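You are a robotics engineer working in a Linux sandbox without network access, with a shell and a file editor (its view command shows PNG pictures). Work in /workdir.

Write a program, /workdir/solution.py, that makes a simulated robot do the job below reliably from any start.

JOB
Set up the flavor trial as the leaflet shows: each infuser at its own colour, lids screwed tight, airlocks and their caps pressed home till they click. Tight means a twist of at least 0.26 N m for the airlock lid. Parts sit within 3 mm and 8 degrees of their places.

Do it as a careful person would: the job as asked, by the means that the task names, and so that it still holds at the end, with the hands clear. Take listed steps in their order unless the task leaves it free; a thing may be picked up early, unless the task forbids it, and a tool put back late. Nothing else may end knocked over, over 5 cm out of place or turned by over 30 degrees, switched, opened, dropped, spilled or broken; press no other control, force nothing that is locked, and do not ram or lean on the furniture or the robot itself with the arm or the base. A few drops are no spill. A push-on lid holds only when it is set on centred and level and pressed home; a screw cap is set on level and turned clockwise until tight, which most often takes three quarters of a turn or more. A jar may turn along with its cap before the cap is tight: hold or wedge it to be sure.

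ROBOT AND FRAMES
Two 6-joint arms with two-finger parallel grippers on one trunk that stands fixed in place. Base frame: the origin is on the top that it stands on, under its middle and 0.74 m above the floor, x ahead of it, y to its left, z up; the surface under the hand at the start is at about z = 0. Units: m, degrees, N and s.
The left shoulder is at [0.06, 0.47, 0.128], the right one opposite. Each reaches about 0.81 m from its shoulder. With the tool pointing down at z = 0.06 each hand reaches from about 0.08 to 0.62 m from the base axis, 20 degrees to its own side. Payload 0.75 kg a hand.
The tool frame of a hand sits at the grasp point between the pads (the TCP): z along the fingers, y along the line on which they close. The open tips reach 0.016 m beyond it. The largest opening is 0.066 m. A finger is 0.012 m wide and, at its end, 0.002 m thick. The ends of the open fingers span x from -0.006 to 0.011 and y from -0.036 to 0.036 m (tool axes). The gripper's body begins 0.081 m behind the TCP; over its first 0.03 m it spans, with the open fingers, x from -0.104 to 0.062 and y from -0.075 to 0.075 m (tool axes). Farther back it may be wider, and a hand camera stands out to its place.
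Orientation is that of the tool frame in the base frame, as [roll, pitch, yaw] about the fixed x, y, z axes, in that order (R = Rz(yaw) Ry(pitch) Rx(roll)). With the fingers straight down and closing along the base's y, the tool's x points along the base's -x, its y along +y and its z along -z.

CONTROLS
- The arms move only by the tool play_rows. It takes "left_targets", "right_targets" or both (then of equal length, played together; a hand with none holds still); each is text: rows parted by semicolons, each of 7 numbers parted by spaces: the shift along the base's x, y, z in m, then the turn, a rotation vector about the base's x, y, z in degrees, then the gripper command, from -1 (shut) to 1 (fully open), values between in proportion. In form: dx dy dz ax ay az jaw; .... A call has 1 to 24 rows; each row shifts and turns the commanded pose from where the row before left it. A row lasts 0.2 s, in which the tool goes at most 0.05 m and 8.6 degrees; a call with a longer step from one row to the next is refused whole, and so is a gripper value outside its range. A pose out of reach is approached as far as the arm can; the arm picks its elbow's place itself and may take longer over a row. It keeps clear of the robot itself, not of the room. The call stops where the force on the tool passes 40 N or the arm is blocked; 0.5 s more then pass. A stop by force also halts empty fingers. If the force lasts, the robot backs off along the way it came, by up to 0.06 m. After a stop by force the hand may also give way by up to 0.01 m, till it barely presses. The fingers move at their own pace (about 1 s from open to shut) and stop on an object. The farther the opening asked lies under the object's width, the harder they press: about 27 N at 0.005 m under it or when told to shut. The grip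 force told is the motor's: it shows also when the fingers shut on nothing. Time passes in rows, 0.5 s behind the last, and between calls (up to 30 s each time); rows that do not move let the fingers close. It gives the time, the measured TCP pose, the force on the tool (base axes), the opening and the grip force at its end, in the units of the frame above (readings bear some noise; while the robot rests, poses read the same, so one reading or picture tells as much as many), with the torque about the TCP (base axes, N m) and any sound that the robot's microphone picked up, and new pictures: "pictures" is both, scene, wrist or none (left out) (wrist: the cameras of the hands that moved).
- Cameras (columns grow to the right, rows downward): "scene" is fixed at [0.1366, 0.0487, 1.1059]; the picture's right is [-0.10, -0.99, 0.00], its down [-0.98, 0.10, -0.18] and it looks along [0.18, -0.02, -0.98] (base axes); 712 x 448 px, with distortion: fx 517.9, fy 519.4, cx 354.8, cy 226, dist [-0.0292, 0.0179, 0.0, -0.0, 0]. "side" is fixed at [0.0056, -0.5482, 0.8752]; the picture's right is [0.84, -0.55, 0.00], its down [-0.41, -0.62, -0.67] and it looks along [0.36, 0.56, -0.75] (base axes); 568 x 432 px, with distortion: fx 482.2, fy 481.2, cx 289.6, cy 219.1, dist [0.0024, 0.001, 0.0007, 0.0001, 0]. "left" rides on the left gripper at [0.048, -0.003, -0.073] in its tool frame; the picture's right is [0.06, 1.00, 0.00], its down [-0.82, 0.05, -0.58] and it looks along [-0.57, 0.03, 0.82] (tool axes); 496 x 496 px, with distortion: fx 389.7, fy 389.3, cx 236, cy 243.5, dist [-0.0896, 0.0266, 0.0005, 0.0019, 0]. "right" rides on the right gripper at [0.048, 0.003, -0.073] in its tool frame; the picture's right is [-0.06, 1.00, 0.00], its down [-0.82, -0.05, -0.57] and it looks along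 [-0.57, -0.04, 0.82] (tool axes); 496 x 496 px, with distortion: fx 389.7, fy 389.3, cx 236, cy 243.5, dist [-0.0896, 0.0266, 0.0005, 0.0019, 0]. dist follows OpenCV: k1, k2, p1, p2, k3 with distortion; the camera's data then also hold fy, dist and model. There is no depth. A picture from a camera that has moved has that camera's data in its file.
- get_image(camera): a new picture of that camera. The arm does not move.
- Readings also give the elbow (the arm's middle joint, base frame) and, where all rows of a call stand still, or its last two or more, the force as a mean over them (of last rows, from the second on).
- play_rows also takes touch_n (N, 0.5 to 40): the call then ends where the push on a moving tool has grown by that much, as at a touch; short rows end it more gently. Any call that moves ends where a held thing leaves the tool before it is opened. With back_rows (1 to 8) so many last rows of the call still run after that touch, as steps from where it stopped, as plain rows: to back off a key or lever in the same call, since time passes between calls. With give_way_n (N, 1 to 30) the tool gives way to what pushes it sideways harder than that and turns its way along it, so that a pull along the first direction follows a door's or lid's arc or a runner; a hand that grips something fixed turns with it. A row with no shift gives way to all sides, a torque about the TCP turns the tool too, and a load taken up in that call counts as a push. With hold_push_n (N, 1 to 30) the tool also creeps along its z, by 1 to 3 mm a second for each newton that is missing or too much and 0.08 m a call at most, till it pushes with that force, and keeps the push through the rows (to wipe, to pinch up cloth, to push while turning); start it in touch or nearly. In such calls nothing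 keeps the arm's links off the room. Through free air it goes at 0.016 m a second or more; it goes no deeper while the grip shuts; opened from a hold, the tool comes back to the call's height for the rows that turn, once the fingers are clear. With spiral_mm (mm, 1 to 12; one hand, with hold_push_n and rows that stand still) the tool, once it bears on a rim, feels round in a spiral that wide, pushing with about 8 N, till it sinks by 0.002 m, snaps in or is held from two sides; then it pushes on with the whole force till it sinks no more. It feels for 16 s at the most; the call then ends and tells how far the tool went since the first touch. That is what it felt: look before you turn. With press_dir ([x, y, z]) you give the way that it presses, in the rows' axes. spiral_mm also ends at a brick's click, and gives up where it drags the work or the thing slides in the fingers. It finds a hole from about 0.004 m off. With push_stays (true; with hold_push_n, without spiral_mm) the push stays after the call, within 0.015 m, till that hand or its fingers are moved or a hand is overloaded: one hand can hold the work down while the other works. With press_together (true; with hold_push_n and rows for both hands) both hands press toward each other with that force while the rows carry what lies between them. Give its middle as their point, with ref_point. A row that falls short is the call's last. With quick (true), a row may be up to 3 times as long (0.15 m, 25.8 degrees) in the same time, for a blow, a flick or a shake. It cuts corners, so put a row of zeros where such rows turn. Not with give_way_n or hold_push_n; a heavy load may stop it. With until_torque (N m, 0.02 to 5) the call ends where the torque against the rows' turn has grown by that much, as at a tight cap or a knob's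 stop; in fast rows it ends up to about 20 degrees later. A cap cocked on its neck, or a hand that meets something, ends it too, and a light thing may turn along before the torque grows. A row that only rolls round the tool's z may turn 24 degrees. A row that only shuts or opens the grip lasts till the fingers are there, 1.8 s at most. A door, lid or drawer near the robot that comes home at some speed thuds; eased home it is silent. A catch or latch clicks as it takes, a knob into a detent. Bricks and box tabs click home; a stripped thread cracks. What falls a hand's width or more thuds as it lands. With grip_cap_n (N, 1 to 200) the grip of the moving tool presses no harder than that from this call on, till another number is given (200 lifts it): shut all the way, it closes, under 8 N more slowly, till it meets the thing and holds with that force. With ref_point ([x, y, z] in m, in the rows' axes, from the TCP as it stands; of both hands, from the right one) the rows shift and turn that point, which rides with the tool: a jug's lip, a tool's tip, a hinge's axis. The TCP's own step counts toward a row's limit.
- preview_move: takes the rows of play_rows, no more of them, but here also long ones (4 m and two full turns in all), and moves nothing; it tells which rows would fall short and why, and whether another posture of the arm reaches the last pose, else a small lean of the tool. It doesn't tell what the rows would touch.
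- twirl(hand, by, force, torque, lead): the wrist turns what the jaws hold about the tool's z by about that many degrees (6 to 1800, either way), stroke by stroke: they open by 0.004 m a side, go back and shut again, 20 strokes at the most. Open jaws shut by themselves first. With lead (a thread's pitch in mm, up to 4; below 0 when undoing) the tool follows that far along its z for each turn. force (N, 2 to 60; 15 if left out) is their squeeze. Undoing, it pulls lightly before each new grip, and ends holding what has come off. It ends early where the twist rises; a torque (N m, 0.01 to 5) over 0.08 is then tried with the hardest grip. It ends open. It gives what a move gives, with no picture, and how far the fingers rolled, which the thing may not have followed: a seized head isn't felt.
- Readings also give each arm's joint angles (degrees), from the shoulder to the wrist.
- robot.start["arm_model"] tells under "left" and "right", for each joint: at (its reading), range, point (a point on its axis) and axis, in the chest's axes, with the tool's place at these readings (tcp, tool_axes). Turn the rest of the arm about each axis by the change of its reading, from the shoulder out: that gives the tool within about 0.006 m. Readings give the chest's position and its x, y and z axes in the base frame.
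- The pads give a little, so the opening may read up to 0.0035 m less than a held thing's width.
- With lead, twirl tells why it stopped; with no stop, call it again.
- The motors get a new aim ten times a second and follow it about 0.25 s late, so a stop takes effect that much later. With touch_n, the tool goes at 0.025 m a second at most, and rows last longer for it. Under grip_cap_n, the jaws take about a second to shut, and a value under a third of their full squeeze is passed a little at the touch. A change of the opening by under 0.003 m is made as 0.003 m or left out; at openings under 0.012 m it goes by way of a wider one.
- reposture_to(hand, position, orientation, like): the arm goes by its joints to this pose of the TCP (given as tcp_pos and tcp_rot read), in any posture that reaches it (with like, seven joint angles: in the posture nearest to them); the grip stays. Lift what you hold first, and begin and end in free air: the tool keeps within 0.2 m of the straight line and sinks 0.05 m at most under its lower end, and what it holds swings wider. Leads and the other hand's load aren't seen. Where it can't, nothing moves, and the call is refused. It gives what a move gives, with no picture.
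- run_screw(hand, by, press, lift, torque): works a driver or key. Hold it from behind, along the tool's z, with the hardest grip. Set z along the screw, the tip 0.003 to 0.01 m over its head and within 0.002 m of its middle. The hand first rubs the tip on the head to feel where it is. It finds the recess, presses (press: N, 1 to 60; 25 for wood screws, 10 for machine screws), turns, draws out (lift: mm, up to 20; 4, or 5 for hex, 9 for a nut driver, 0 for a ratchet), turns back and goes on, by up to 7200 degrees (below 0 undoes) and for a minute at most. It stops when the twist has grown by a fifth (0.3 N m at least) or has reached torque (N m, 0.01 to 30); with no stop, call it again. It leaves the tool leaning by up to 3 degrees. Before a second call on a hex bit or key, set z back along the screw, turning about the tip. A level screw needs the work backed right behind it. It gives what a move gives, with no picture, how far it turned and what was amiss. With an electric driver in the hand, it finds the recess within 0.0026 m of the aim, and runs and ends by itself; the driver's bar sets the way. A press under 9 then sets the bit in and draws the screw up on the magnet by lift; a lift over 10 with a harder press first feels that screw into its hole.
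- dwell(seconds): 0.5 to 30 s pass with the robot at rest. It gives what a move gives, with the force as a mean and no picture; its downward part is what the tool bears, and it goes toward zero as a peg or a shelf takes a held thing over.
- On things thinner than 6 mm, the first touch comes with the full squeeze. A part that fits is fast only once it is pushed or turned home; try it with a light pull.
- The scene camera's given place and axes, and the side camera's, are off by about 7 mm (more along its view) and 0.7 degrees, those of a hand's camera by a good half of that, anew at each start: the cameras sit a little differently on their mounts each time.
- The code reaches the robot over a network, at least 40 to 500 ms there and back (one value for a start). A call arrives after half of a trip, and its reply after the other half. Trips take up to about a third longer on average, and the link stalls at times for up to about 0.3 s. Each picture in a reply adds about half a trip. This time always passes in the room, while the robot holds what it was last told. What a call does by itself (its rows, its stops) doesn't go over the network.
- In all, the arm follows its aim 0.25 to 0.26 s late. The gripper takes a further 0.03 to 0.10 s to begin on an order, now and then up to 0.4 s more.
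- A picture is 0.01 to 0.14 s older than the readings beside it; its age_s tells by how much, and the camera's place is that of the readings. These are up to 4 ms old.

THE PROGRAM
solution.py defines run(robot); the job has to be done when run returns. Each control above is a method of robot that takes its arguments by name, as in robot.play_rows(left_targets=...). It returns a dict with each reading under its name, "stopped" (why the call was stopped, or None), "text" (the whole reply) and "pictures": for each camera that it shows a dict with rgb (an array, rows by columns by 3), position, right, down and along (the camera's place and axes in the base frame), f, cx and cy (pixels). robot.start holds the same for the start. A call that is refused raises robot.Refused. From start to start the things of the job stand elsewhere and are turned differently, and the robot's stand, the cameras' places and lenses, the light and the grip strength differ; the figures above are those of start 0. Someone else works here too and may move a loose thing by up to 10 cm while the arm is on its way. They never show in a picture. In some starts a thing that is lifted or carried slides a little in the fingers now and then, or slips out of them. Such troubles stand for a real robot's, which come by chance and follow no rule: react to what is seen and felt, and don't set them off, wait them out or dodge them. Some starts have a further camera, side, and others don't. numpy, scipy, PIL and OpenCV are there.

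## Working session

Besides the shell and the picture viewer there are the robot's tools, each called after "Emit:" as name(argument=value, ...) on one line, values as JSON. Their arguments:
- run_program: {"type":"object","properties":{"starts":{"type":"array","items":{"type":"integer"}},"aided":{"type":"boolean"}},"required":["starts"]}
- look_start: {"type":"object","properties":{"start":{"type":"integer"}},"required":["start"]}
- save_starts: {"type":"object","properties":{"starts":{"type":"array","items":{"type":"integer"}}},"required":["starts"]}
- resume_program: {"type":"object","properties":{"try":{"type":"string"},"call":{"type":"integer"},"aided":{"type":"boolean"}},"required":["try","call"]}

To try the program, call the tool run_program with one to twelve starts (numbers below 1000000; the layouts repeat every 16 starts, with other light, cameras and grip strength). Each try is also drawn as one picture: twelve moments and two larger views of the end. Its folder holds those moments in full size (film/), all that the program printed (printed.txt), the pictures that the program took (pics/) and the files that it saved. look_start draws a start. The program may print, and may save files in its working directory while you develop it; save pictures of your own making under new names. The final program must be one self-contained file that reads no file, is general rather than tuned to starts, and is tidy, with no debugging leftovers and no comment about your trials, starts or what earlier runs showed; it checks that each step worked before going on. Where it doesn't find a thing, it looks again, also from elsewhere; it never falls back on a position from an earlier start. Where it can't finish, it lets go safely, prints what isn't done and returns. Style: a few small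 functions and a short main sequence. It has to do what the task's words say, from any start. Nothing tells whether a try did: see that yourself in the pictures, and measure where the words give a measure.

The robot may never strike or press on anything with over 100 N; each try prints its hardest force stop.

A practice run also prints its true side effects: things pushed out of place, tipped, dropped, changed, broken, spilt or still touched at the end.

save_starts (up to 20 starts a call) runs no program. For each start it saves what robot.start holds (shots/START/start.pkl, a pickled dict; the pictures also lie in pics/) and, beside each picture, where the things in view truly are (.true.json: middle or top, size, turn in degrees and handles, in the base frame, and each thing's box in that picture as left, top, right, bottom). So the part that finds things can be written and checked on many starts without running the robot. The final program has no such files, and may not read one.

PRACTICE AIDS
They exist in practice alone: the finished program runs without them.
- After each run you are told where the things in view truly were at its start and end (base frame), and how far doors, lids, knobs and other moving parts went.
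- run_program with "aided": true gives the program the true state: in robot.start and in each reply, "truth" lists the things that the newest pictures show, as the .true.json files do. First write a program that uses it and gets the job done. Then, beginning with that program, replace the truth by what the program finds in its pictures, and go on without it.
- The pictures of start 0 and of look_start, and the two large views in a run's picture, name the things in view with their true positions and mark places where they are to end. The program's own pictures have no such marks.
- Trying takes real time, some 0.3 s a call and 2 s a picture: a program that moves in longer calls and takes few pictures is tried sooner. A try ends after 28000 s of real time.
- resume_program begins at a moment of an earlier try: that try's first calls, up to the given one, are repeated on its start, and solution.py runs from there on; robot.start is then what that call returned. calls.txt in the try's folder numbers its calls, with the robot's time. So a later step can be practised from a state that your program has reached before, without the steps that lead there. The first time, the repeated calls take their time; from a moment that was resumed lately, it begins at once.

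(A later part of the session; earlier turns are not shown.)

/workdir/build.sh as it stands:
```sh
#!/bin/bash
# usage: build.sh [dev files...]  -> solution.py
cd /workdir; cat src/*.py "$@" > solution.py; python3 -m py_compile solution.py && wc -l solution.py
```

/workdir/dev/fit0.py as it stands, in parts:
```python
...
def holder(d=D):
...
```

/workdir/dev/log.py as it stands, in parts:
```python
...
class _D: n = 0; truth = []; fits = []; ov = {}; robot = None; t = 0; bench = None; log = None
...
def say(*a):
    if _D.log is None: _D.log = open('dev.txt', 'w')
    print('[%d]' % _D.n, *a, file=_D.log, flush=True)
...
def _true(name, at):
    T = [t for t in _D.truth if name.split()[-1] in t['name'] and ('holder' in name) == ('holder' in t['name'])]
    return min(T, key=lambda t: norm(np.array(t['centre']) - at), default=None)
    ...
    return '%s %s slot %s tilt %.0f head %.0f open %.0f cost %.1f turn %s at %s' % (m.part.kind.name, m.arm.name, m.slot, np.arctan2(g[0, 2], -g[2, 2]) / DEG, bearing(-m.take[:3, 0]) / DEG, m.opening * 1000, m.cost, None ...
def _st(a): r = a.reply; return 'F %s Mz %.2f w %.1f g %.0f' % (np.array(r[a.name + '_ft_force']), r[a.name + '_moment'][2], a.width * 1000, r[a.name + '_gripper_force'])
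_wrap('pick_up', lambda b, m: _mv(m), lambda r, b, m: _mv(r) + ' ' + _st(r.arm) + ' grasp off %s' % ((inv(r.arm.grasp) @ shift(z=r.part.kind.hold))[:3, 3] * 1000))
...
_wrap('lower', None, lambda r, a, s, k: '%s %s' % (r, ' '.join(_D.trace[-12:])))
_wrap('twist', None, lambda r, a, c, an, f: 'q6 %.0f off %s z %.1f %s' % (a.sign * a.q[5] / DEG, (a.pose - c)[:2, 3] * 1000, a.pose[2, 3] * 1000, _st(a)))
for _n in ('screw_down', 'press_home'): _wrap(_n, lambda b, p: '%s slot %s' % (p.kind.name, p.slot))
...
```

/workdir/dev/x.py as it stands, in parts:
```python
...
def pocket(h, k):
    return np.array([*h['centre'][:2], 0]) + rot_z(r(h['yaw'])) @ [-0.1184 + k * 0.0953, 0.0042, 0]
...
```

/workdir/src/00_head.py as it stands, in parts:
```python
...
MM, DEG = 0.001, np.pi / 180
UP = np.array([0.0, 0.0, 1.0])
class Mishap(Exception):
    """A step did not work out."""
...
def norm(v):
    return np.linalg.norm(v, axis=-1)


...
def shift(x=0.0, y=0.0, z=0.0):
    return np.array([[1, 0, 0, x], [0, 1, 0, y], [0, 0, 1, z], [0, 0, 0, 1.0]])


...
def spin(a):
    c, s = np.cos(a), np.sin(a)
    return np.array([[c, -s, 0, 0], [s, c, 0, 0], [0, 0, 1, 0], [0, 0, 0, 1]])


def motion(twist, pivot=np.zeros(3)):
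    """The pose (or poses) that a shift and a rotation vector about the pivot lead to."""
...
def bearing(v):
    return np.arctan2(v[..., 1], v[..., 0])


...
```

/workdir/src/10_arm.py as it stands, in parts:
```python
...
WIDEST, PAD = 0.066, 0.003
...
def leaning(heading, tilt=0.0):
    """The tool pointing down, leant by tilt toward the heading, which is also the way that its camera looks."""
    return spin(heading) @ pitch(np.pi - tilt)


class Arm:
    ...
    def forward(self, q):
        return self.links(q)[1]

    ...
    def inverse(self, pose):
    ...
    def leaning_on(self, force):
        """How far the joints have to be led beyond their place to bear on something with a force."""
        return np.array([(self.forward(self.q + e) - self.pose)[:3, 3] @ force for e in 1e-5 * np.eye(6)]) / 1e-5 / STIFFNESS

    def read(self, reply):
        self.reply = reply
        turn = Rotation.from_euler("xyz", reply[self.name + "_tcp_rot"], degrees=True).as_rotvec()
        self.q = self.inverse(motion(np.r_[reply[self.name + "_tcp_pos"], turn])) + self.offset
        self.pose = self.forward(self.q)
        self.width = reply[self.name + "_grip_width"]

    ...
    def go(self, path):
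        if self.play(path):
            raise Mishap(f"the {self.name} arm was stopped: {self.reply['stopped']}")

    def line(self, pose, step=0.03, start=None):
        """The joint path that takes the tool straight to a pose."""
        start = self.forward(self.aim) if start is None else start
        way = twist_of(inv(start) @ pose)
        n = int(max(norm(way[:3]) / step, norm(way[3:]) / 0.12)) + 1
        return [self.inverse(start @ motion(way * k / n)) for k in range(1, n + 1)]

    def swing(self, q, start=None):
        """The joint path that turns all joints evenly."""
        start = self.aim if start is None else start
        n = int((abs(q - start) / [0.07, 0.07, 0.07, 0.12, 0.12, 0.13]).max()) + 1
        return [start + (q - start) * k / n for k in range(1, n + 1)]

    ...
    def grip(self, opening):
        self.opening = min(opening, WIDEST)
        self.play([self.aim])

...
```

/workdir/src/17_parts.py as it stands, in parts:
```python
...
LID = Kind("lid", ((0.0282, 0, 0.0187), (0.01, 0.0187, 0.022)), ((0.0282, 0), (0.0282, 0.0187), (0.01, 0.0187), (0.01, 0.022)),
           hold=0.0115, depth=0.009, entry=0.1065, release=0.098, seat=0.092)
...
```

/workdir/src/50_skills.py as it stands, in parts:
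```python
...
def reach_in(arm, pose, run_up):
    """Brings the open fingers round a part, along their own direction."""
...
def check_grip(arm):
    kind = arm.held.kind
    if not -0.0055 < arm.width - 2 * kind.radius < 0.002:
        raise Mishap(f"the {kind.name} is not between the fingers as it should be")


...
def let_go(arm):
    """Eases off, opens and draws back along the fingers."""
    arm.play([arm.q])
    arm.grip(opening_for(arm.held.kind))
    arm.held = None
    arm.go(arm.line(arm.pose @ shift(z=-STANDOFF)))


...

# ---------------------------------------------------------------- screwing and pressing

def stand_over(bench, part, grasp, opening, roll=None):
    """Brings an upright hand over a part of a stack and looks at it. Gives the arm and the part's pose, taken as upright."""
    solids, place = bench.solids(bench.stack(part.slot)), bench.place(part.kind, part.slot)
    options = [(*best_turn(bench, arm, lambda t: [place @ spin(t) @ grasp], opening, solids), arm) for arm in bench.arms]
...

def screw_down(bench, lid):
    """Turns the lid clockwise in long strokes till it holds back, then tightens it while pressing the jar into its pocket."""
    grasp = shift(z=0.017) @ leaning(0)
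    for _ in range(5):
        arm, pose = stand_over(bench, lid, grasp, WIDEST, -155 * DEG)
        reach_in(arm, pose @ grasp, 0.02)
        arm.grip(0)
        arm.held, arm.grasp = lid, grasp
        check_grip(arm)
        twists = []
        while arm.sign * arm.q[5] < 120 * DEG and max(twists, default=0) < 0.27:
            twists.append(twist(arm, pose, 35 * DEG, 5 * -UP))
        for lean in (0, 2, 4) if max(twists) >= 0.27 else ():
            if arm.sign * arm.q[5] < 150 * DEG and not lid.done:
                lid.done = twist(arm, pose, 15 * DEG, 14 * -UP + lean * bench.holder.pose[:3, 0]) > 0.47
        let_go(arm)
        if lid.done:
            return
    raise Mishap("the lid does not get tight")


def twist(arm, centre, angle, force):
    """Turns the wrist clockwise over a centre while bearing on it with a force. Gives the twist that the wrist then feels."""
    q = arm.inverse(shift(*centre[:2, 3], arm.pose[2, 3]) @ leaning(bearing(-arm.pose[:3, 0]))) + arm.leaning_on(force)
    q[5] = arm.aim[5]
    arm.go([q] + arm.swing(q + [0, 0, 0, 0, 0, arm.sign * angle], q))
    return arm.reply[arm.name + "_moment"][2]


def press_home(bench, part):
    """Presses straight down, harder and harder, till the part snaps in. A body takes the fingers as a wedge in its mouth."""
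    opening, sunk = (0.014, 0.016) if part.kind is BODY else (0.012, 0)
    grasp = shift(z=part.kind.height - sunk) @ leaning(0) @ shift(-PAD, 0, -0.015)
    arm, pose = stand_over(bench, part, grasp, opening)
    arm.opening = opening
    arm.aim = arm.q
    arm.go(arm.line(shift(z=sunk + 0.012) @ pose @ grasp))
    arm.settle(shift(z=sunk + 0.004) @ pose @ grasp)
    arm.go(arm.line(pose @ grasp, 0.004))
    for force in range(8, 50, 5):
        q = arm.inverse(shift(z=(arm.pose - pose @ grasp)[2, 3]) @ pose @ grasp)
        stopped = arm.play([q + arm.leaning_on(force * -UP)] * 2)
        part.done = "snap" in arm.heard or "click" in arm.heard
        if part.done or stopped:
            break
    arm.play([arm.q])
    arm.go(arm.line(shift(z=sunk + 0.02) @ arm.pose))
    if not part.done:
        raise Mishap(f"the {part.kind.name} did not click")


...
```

```bash
cd /workdir && cat runs/031_start16/dev.txt | cut -c1-260
```

```text
[456]   fit check_seat lid 0.71/1.00 moved [-0.3 -0.5 -2.3] tilt 0.5 | err [ 0.5  2.8 -0.3] tilt 0
[460] reach_in -> [-1.   0.1 -0.7] F [ 0.5 -0.7  2.8] Mz -0.06 w 65.5 g 0
[461] --- F 5 across 0 F [0.6 0.2 4.4] Mz -0.07 w 55.1 g 31 lid [333, 61, 103]/0 rel 188 jar -140 holder [329, 39, 17] -90.0
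[462]   tilt 0 lag [ 0.7  0.6 -0.1] F [ 5.2 -6.4 12.6] Mz -0.05 w 55.1 g 31 M [19. 29. -5.] lid [333, 61, 103]/0 rel 188 jar -140 holder [329, 39, 17] -90.0
[463]      turned  q6 11.4 lag [ 0.7  0.7 -0.1] F [-3.7  6.4  7.8] Mz 0.20 w 55.1 g 31 lid [333, 62, 103]/0 rel 188 jar -151 holder [329, 39, 17] -90.0
[464]   tilt 0 lag [ 0.7  0.7 -0.1] F [-3.7  6.9  7.3] Mz -0.10 w 55.1 g 30 M [-22.  -2. -10.] lid [333, 62, 103]/0 rel 188 jar -151 holder [329, 39, 17] -90.0
[465]      turned  q6 11.8 lag [ 0.7  0.7 -0.2] F [-5.1  7.4  6.4] Mz 0.16 w 55.1 g 31 lid [333, 62, 103]/0 rel 188 jar -163 holder [329, 39, 17] -90.0
[466]   tilt 3 lag [0.4 0.6 0.9] F [-5.6 10.4  5.2] Mz -0.12 w 55.1 g 31 M [-19.  12. -12.] lid [333, 58, 104]/3 rel 188 jar -163 holder [329, 39, 17] -90.0
[467]      turned  q6 11.7 lag [1.5 0.5 0.9] F [-3.8  4.8  6.9] Mz 0.23 w 55.1 g 31 lid [334, 58, 104]/3 rel 188 jar -174 holder [329, 39, 17] -90.0
[468]   tilt 4.5 lag [1.7 1.4 1.3] F [-5.8 11.4  5.5] Mz -0.08 w 55.1 g 31 M [-19.   6.  -8.] lid [334, 57, 104]/4 rel 188 jar -174 holder [329, 39, 17] -90.0
[469]    STOPPED stopped in row 6 (left hand): the torque grew by the amount asked; the commanded pose is now the measured one
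[469]      turned STOP q6 9.3 lag [1.8 1.3 0.8] F [-2.1  4.1 -0.3] Mz -0.37 w 54.5 g 29 lid [335, 57, 104]/4 rel 188 jar -179 holder [329, 39, 17] -90.0
[469] t: 754.7
left_tcp_pos: [0.334, 0.0518, 0.1084]
left_tcp_rot: [175.5, 0.2, 164.9]
left_ft_force: [-2.1, 4.1, -0.3]
left_moment: [-0.21, -0.18, -0.37]
left_grip_width: 0.0545
left_gripper_force: 28.6
left_joint angles: [58.1, 32.9, 0.0, 64.9, -3.4, 85.3, 43.4]
left_elbow: [0.1721, 0.2891, 0.348]
right_tcp_pos: [0.2436, -0.6495, 0.324]
right_tcp_rot: [177.8, -2.8, 132.5]
right_ft_force: [-0.3, 0.4, 0.3]
right_moment: [0.01, 0.0, -0.01]
right_grip_width: 0.0658
right_gripper_force: 0.1
right_joint angles: [-46.2, -14.9, 0.0, 87.5, 2.4, 110.2, 2.2]
right_elbow: [0.0459, -0.4559, 0.4331]
left joints
[470]   upright F [  7.5 -11.3   2.2] Mz 0.09 w 54.5 g 29 lid [335, 63, 104]/1 rel 188 jar -178 holder [329, 39, 17] -90.0
[473]   free lid [333, 62, 103]/0 rel 187 jar -176 holder [329, 39, 17] -90.0
[477]   fit check_seat lid 0.69/1.00 moved [-1.   0.5 -2.6] tilt 0.4 | err [-0.2  2.8 -0.6] tilt 0
[481] reach_in -> [-1.3 -0.5 -2. ] F [ 2.3 -0.3  4. ] Mz -0.14 w 65.5 g 0
[482] --- F 5 across 1 F [1.1 0.4 5.5] Mz -0.06 w 54.8 g 31 lid [333, 62, 103]/0 rel 188 jar -176 holder [329, 39, 17] -90.0
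[483]   tilt 0 lag [ 0.1 -1.3  0. ] F [-1.4  3.5  7.3] Mz 0.10 w 54.8 g 31 M [-15.   1.  10.] lid [333, 62, 103]/0 rel 188 jar -176 holder [329, 39, 17] -90.0
[484]      turned  q6 12.1 lag [-0.4 -0.8 -0.1] F [-3.5  3.6  7.4] Mz 0.22 w 54.5 g 30 lid [333, 62, 103]/0 rel 188 jar 173 holder [329, 39, 17] -90.0
[485]   tilt 3 lag [-0.1 -0.6  0.6] F [-7.  10.7  3.6] Mz -0.10 w 54.5 g 30 M [-21.  11. -10.] lid [333, 58, 104]/2 rel 187 jar 173 holder [329, 39, 17] -90.0
[486]      turned  q6 12.0 lag [ 0.4 -1.   0.7] F [-3.8  6.9  5.4] Mz 0.19 w 54.5 g 30 lid [334, 58, 104]/2 rel 188 jar 161 holder [329, 39, 17] -90.0
[487]   tilt 4.5 lag [0.6 0.3 0.9] F [-6.2 10.7  5.7] Mz -0.01 w 54.5 g 30 M [-17.  13.  -1.] lid [334, 57, 104]/3 rel 188 jar 161 holder [329, 39, 17] -90.0
[488]      turned  q6 11.8 lag [0.6 0.5 0.9] F [ 0.6  0.9 10. ] Mz 0.25 w 54.5 g 30 lid [334, 58, 104]/3 rel 188 jar 150 holder [329, 39, 17] -90.0
[489]   tilt 6 lag [0.6 1.8 1. ] F [-7.7 14.7  5.1] Mz -0.01 w 54.5 g 29 M [-9. 19. -1.] lid [334, 57, 104]/4 rel 188 jar 150 holder [329, 39, 17] -90.0
[490]      turned  q6 11.9 lag [1.4 1.3 1.2] F [-3.2  6.9  7.1] Mz 0.21 w 54.5 g 30 lid [335, 56, 104]/4 rel 187 jar 139 holder [329, 39, 17] -90.0
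[491]   tilt 7.5 lag [1.4 2.1 1.5] F [-6.8 13.5  3.9] Mz -0.07 w 54.5 g 30 M [-12.   7.  -7.] lid [335, 55, 105]/5 rel 187 jar 139 holder [329, 39, 17] -90.0
[492]    STOPPED stopped in row 5 (left hand): the torque grew by the amount asked; the commanded pose is now the measured one
[492]      turned STOP q6 8.3 lag [1.5 1.6 1.8] F [ 0.7 -0.4  2.2] Mz -0.15 w 54.2 g 30 lid [336, 55, 105]/5 rel 187 jar 132 holder [329, 39, 17] -90.0
[492] t: 798.0
left_tcp_pos: [0.3329, 0.0483, 0.1099]
left_tcp_rot: [-177.6, -7.3, 62.4]
left_ft_force: [0.7, -0.4, 2.2]
left_moment: [-0.1, -0.08, -0.15]
left_grip_width: 0.0542
left_gripper_force: 29.9
left_joint angles: [59.1, 35.8, 0.0, 59.7, -5.0, 90.4, -58.2]
left_elbow: [0.1752, 0.278, 0.337]
right_tcp_pos: [0.2436, -0.6495, 0.324]
right_tcp_rot: [177.8, -2.8, 132.5]
right_ft_force: [0.4, -0.2, -0.9]
right_moment: [0.02, -0.01, -0.05]
right_grip_width: 0.0658
right_gripper_force: 0.0
right_joint angles: [-46.2, -14.9, 0.0, 87.5, 2.4, 110.2, 2.2]
right_elbow: [0.0459, -0.4559, 0.4331]
left joi
[493]   upright F [  6.7 -11.6   3.5] Mz 0.12 w 54.2 g 30 lid [335, 65, 104]/2 rel 188 jar 132 holder [329, 39, 17] -90.0
[496]   free lid [333, 62, 103]/0 rel 188 jar 132 holder [329, 39, 17] -90.0
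[501]   fit check_seat lid 0.69/1.00 moved [-0.4  0.  -2.2] tilt 0.3 | err [ 0.4  2.3 -0.2] tilt 0
[505] reach_in -> [-0.3  0.3  2.6] F [ 1.7 -1.9  3.2] Mz -0.10 w 66.1 g 0
[506] --- F 9 across 0 F [-0.2  1.2  3.1] Mz -0.09 w 55.1 g 31 lid [333, 62, 103]/0 rel 188 jar 132 holder [329, 39, 17] -90.0
[507]   tilt 0 lag [ 0.3  0.1 -0.2] F [ 3.4 -3.8 17.9] Mz 0.05 w 55.1 g 31 M [15. 27.  5.] lid [333, 62, 103]/0 rel 187 jar 132 holder [329, 39, 17] -90.0
[508]      turned  q6 12.0 lag [ 0.1 -0.1 -0.3] F [-0.3 -0.1 16.6] Mz 0.18 w 55.1 g 31 lid [333, 62, 103]/0 rel 188 jar 120 holder [329, 39, 17] -90.0
[509]   tilt 3 lag [ 0.9  1.6 -0.6] F [-7.2 11.9 10.3] Mz -0.07 w 55.1 g 31 M [-21.   8.  -7.] lid [334, 59, 104]/2 rel 187 jar 120 holder [329, 39, 17] -90.0
[510]      turned  q6 12.3 lag [ 1.8  1.  -0.5] F [ 0.8 -0.3 14.5] Mz 0.22 w 55.1 g 31 lid [335, 59, 104]/2 rel 187 jar 108 holder [329, 39, 17] -90.0
[511]   tilt 4.5 lag [ 2.2  1.5 -0.1] F [-5.6 10.5 10.7] Mz -0.03 w 55.1 g 31 M [-27.   5.  -3.] lid [335, 57, 104]/3 rel 187 jar 108 holder [329, 39, 17] -90.0
[512]      turned  q6 11.9 lag [ 2.2  1.3 -0.1] F [-6.7 10.3 10.8] Mz 0.26 w 55.1 g 31 lid [335, 57, 104]/3 rel 187 jar 96 holder [329, 39, 17] -90.0
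[513]   tilt 6 lag [1.8 2.3 0. ] F [-6.  11.6 10.9] Mz -0.01 w 55.1 g 31 M [-21.   4.  -1.] lid [335, 56, 104]/4 rel 187 jar 96 holder [329, 39, 17] -90.0
[514]    STOPPED stopped in row 3 (left hand): the torque grew by the amount asked; the commanded pose is now the measured one
[514]      turned STOP q6 2.2 lag [1.4 2.1 0.3] F [-3.3  5.2 -2.2] Mz -0.17 w 55.1 g 31 lid [334, 56, 104]/4 rel 186 jar 95 holder [329, 39, 17] -90.0
[514] t: 834.8
left_tcp_pos: [0.3335, 0.0511, 0.1048]
left_tcp_rot: [173.7, 0.0, 170.9]
left_ft_force: [-3.3, 5.2, -2.2]
left_moment: [-0.15, -0.14, -0.17]
left_grip_width: 0.0551
left_gripper_force: 30.7
left_joint angles: [58.5, 34.5, 0.0, 62.8, -4.1, 87.5, 49.7]
left_elbow: [0.1739, 0.2831, 0.342]
right_tcp_pos: [0.2436, -0.6495, 0.324]
right_tcp_rot: [177.8, -2.8, 132.5]
right_ft_force: [0.5, -0.1, 0.1]
right_moment: [0.03, -0.03, -0.02]
right_grip_width: 0.0658
right_gripper_force: 0.1
right_joint angles: [-46.2, -14.9, 0.0, 87.5, 2.4, 110.2, 2.2]
right_elbow: [0.0459, -0.4559, 0.4331]
left joi
[515]   upright F [ 7.8 -9.8  3.1] Mz 0.10 w 55.1 g 30 lid [334, 64, 104]/2 rel 187 jar 95 holder [329, 39, 17] -90.0
[518]   free lid [334, 61, 103]/0 rel 187 jar 96 holder [329, 39, 17] -90.0
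[519] END t 840 real 183
```

```bash
cd /workdir && cat > dev/x1.py <<'E'

def _T():
    L = _true('lid', _D.at); J = _true('jar', _D.at - [0, 0, .05]); H = _true('holder', _D.at)
    return 'lid %s/%s rel %.0f jar %.0f holder %s %.1f' % ([round(v * 1000) for v in L['centre']], L['tilt'], (L['yaw'] - J['yaw']) % 360, J['yaw'], [round(v * 1000) for v in H['centre']], H['yaw'])
def advance(bench, kind):
    lid = [p for p in bench.parts if p.kind is LID and p.slot == 1][0]
    grasp = shift(z=0.017) @ leaning(0); _D.at = lid.pose[:3, 3]
    u = bench.holder.pose[:3, 0]
    for F, tilts, across in ((5, ((0, 0), (5, 0), (6.5, 0), (8, 0), (9.5, 0), (11, 0)), 0), (5, ((5, 0), (5, 2), (5, 4), (5, 6), (5, 8)), 0), (5, ((5, 0), (5, 2), (5, 4), (5, 6), (5, 8)), 1)):
        arm, pose = stand_over(bench, lid, grasp, WIDEST, -120 * DEG)
        d = (bearing(u) + across * np.pi / 2 - bearing((pose @ grasp)[:3, 1]) + 30 * DEG + np.pi / 4) % np.pi - np.pi / 4
        pose = pose @ spin(d if d < np.pi / 4 else d - np.pi)
        arm.go(arm.line(shift(z=0.04) @ pose @ grasp))
        reach_in(arm, pose @ grasp, 0.02); arm.grip(0); arm.held, arm.grasp = lid, grasp
        say('--- F', F, 'across', across, _st(arm), _T())
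        level = shift(*pose[:2, 3], arm.pose[2, 3]); pivot = np.r_[pose[:2, 3], 0.02]; head = bearing(-arm.pose[:3, 0])
        for t, side in tilts:
            def at(h): return shift(*u * side * MM) @ motion(np.r_[0, 0, 0, t * DEG * np.cross(UP, u)], pivot) @ level @ leaning(h)
            push = arm.leaning_on(F * -UP)
            path = [arm.inverse(at(head - a * DEG)) + push for a in (0, 0, 4, 8, 12)]; head -= 12 * DEG; tool = at(head)
            arm.go(path)
            say('  tilt', t, side, 'lag', (arm.pose - tool)[:3, 3] * 1000, _st(arm), _T())
        q = arm.inverse(level @ leaning(head)); arm.go(arm.swing(q))
        say('  upright', _st(arm), _T())
        let_go(arm); say('  free', _T())
    raise KeyboardInterrupt
E
./build.sh dev/log.py dev/x1.py
```

```text
1336 solution.py
```

Emit:
resume_program(try="030_start16", call=453, aided=true)

```text
start 16: the program ran to its end; ended at 761 s after 24 calls; force stops 0; side effects: none; picture: runs/032_start16/film.png
truly, at the start (base frame, m): jar holder middle [0.33, 0.04, 0.017], turned -90.0 degrees; trial jar middle [0.13, 0.026, 0.048], turned -160.0 degrees; ginger infuser middle [0.456, 0.291, 0.024], turned 6.0 degrees; airlock bell middle [0.479, -0.149, 0.019], turned 88.0 degrees; trial jar middle [0.384, 0.421, 0.048], turned -169.0 degrees; berry infuser middle [0.279, 0.444, 0.024], turned 23.0 degrees; airlock bell middle [0.524, -0.013, 0.019], turned 76.0 degrees; trial jar middle [0.489, 0.406, 0.048], turned -41.0 degrees; mint infuser middle [0.343, 0.323, 0.024], turned -74.0 degrees; airlock bell middle [0.092, -0.085, 0.019], turned 157.0 degrees; stick thermometer middle [0.455, -0.05, 0.067], turned -90.0 degrees; airlock lid middle [0.232, -0.248,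 0.011], turned 132.0 degrees; airlock body middle [0.407, 0.162, 0.018], turned -157.0 degrees; airlock cap middle [0.235, 0.197, 0.006], turned 169.0 degrees; airlock lid middle [0.337, -0.193, 0.011], turned -29.0 degrees; airlock body middle [0.484, 0.2, 0.018], turned 142.0 degrees
truly, at the end (base frame, m): jar holder middle [0.341, 0.028, 0.017], turned -95.0 degrees; trial jar middle [0.339, -0.044, 0.056], turned 54.0 degrees; ginger infuser middle [0.354, 0.146, 0.083], turned -4.0 degrees; airlock bell middle [0.479, -0.149, 0.019], turned 88.0 degrees; trial jar middle [0.354, 0.145, 0.056], turned -174.0 degrees; berry infuser middle [0.347, 0.051, 0.082], turned -112.0 degrees; airlock bell middle [0.524, -0.013, 0.019], turned 76.0 degrees; trial jar middle [0.347, 0.051, 0.056], turned -171.0 degrees; airlock bell middle [0.092, -0.085, 0.019], turned 157.0 degrees; stick thermometer middle [0.455, -0.05, 0.067], turned -90.0 degrees; airlock lid middle [0.339, -0.044, 0.103], turned -4.0 degrees; airlock body middle [0.418, 0.162, 0.018], turned -2.0 degrees; airlock cap middle [0.235, 0.197, 0.006], turned 169.0 degrees; airlock lid middle [0.347, 0.051, 0.103], turned 14.0 degrees; airlock body middle [0.484, 0.2, 0.018], turned 142.0 degrees; airlock cap middle [0.232, 0.125, 0.006], turned -116.0 degrees
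Trying again: the lid did not stay in its place
Traceback (most recent call last):
  File "solution.py", line 1306, in run
    try: _run(Recorder(robot))
         ~~~~^^^^^^^^^^^^^^^^^
  File "solution.py", line 1176, in run
    advance(bench, kind)
    ~~~~~~~^^^^^^^^^^^^^
  File "solution.py", line 1316, in advance
    lid = [p for p in bench.parts if p.kind is LID and p.slot == 1][0]
          ~~~~~~~~~~~~~~~~~~~~~~~~~~~~~~~~~~~~~~~~~~~~~~~~~~~~~~~~~^^^
IndexError: list index out of range
```

```bash
cd /workdir && cat runs/032_start16/dev.txt | cut -c1-260
```

```text
[456]   fit check_seat lid 0.70/1.00 moved [-0.4 -0.3 -2.7] tilt 0.5 | err [ 0.4  3.  -0.7] tilt 0
[461] reach_in -> [ 1.4  0.2 -3.7] F [ 0.4 -0.9  3.8] Mz 0.01 w 65.5 g 0
[462] --- F 5 across 0 F [-2.4  3.8  2.5] Mz -0.02 w 55.1 g 31 lid [333, 62, 103]/0 rel 188 jar -140 holder [329, 39, 17] -90.0
[463]   tilt 0 0 lag [-2.2  0.5  0. ] F [-1.5  1.3  6.2] Mz 0.20 w 55.1 g 31 lid [333, 63, 103]/0 rel 188 jar -151 holder [329, 39, 17] -90.0
[464]   tilt 5 0 lag [0.6 1.9 1.1] F [-3.9  7.1  4.7] Mz 0.30 w 54.5 g 29 lid [337, 57, 105]/5 rel 187 jar -157 holder [329, 39, 17] -90.0
[465]   tilt 6.5 0 lag [1.6 2.4 1.6] F [-5.9  9.9  4.5] Mz 0.27 w 54.5 g 29 lid [339, 55, 105]/6 rel 187 jar -167 holder [329, 39, 17] -90.0
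[466]   tilt 8 0 lag [2.4 3.3 1.1] F [-8.8 15.4  2.2] Mz 0.72 w 55.1 g 31 lid [341, 52, 105]/7 rel 185 jar -169 holder [332, 38, 17] -91.0
[467]   tilt 9.5 0 lag [2.3 4.7 1.5] F [-7.  12.7  2.9] Mz 0.55 w 53.4 g 26 lid [345, 48, 105]/7 rel 185 jar -170 holder [336, 35, 17] -93.0
[468]   tilt 11 0 lag [3.6 5.7 1.7] F [-1.2  5.3  7.7] Mz 0.23 w 49.3 g 30 lid [349, 41, 105]/7 rel 185 jar -172 holder [341, 28, 17] -95.0
[469]   upright F [  7.1 -13.7  -0.6] Mz 0.10 w 45.8 g 26 lid [349, 48, 104]/2 rel 185 jar -170 holder [341, 28, 17] -95.0
[472]   free lid [347, 51, 103]/0 rel 185 jar -171 holder [341, 28, 17] -95.0
[475]   fit check_seat lid 0.14/1.00 moved [ 0.5  0.1 -1.4] tilt 0.9 | err [-12.7  13.4   0.6] tilt 0
[477] Traceback (most recent call last):
  File "solution.py", line 1306, in run
    try: _run(Recorder(robot))
         ~~~~^^^^^^^^^^^^^^^^^
  File "solution.py", line 1176, in run
    advance(bench, kind)
    ~~~~~~~^^^^^^^^^^^^^
  File "solution.py", line 1316, in advance
    lid = [p for p in bench.parts if p.kind is LID and p.slot == 1][0]
          ~~~~~~~~~~~~~~~~~~~~~~~~~~~~~~~~~~~~~~~~~~~~~~~~~~~~~~~~~^^^
IndexError: list index out of range

[477] END t 761 real 48
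```

```bash
cd /workdir && python3 - <<'E'
p='src/50_skills.py'; s=open(p).read()
a=s.index('def screw_down'); b=s.index('def press_home')
s=s[:a]+'''def screw_down(bench, lid):
    """Runs the lid down its thread in long strokes. To tighten it, the jar is leant till it wedges in its pocket."""
    grasp, running = shift(z=0.018) @ leaning(0), []
    for tighten in (False, False, True, False, True):
        arm, pose = stand_over(bench, lid, grasp, WIDEST, -155 * DEG)
        reach_in(arm, pose @ grasp, 0.02)
        arm.grip(0)
        arm.held, arm.grasp = lid, grasp
        check_grip(arm)
        if tighten:
            leans = np.outer(np.arange(4.5, 9.1, 0.75) * DEG, bench.holder.pose[:3, 1])
            lid.done = any(twist(arm, pose, 7 * DEG, lean) > np.median(running[:5]) + TIGHT for lean in leans)
            twist(arm, pose, 7 * DEG)
        else:
            running += [twist(arm, pose, 61 * DEG) for _ in range(5)]
        let_go(arm)
        if lid.done:
            return
    raise Mishap("the lid does not get tight")


def twist(arm, centre, angle, lean=np.zeros(3)):
    """Turns the held lid clockwise, bearing on it lightly, with its stack leant by a rotation vector. Gives the wrist's torque."""
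    upright = shift(*centre[:2, 3], arm.pose[2, 3]) @ leaning(bearing(-arm.forward(arm.aim)[:3, 0]) - angle)
    q = arm.inverse(motion(np.r_[0, 0, 0, lean], np.r_[centre[:2, 3], 0.02]) @ upright) + arm.leaning_on(5 * -UP)
    arm.go([np.r_[q[:5], roll] for roll in np.linspace(arm.aim[5], q[5], int(angle / (6.5 * DEG)) + 2)[1:]])
    return -arm.pose[:3, 2] @ arm.reply[arm.name + "_moment"]


'''+s[b:]
s=s.replace('''# ---------------------------------------------------------------- screwing and pressing
''','''# ---------------------------------------------------------------- screwing and pressing

TIGHT = 0.31    # N m beyond the friction of wrist and thread; the job asks for 0.26

''')
open(p,'w').write(s)
p='dev/log.py'; s=open(p).read()
s=s.replace('''lambda r, a, c, an, f: 'q6 %.0f off %s z %.1f %s' % (a.sign * a.q[5] / DEG, (a.pose - c)[:2, 3] * 1000, a.pose[2, 3] * 1000, _st(a)))''',
'''lambda r, a, c, an, l=np.zeros(3): '%.2f lean %.1f q6 %.0f off %s z %.1f %s %s' % (r, norm(l) / DEG, a.sign * a.q[5] / DEG, (a.pose - c)[:2, 3] * 1000, a.pose[2, 3] * 1000, _st(a), _T(c[:3, 3])))''')
s=s.replace('''def _st(a):''','''def _T(at):
    L = _true('lid', at); J = _true('jar', at - [0, 0, .05]); H = _true('holder', at)
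    if not (L and J and H): return ''
    return '| lid %s/%s rel %.0f jar %.0f holder %s %.0f' % ([round(v * 1000) for v in L['centre']], L['tilt'], (L['yaw'] - J['yaw']) % 360, J['yaw'], [round(v * 1000) for v in H['centre'][:2]], H['yaw'])
def _st(a):''')
open(p,'w').write(s)
E
echo '{"resume":["028_start16",355],"stop_at":"airlock bell","mishaps":2}' > dev/cfg.json; ./build.sh dev/log.py
```

```text
1317 solution.py
```

Emit:
resume_program(try="028_start16", call=355, aided=true)

```text
start 16: the program ran to its end; ended at 1083 s after 312 calls; force stops 0; side effects: none; picture: runs/033_start16/film.png
truly, at the start (base frame, m): jar holder middle [0.33, 0.04, 0.017], turned -90.0 degrees; trial jar middle [0.13, 0.026, 0.048], turned -160.0 degrees; ginger infuser middle [0.456, 0.291, 0.024], turned 6.0 degrees; airlock bell middle [0.479, -0.149, 0.019], turned 88.0 degrees; trial jar middle [0.384, 0.421, 0.048], turned -169.0 degrees; berry infuser middle [0.279, 0.444, 0.024], turned 23.0 degrees; airlock bell middle [0.524, -0.013, 0.019], turned 76.0 degrees; trial jar middle [0.489, 0.406, 0.048], turned -41.0 degrees; mint infuser middle [0.343, 0.323, 0.024], turned -74.0 degrees; airlock bell middle [0.092, -0.085, 0.019], turned 157.0 degrees; stick thermometer middle [0.455, -0.05, 0.067], turned -90.0 degrees; airlock lid middle [0.232, -0.248, 0.011], turned 132.0 degrees; airlock body middle [0.407, 0.162, 0.018], turned -157.0 degrees; airlock cap middle [0.235, 0.197, 0.006], turned 169.0 degrees; airlock lid middle [0.337, -0.193, 0.011], turned -29.0 degrees; airlock body middle [0.484, 0.2, 0.018], turned 142.0 degrees
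truly, at the end (base frame, m): jar holder middle [0.328, 0.039, 0.017], turned -90.0 degrees; trial jar middle [0.332, -0.032, 0.056], turned 58.0 degrees; ginger infuser middle [0.332, 0.158, 0.083], turned -104.0 degrees; airlock bell middle [0.479, -0.149, 0.019], turned 88.0 degrees; trial jar middle [0.332, 0.158, 0.056], turned 87.0 degrees; airlock bell middle [0.524, -0.013, 0.019], turned 76.0 degrees; trial jar middle [0.333, 0.063, 0.056], turned -124.0 degrees; airlock bell middle [0.092, -0.085, 0.019], turned 157.0 degrees; stick thermometer middle [0.455, -0.05, 0.067], turned -90.0 degrees; airlock lid middle [0.332, -0.032, 0.103], turned 0.0 degrees; airlock body middle [0.404, 0.072, 0.018], turned 179.0 degrees; airlock cap middle [0.235, 0.197, 0.006], turned 169.0 degrees; airlock lid middle [0.333, 0.063, 0.103], turned 64.0 degrees; airlock body middle [0.332, 0.158, 0.136], turned -118.0 degrees; airlock cap middle [0.232, 0.125, 0.006], turned -116.0 degrees; airlock lid middle [0.332, 0.158, 0.103], turned -11.0 degrees
Trying again: the infuser is not seen in its place
```

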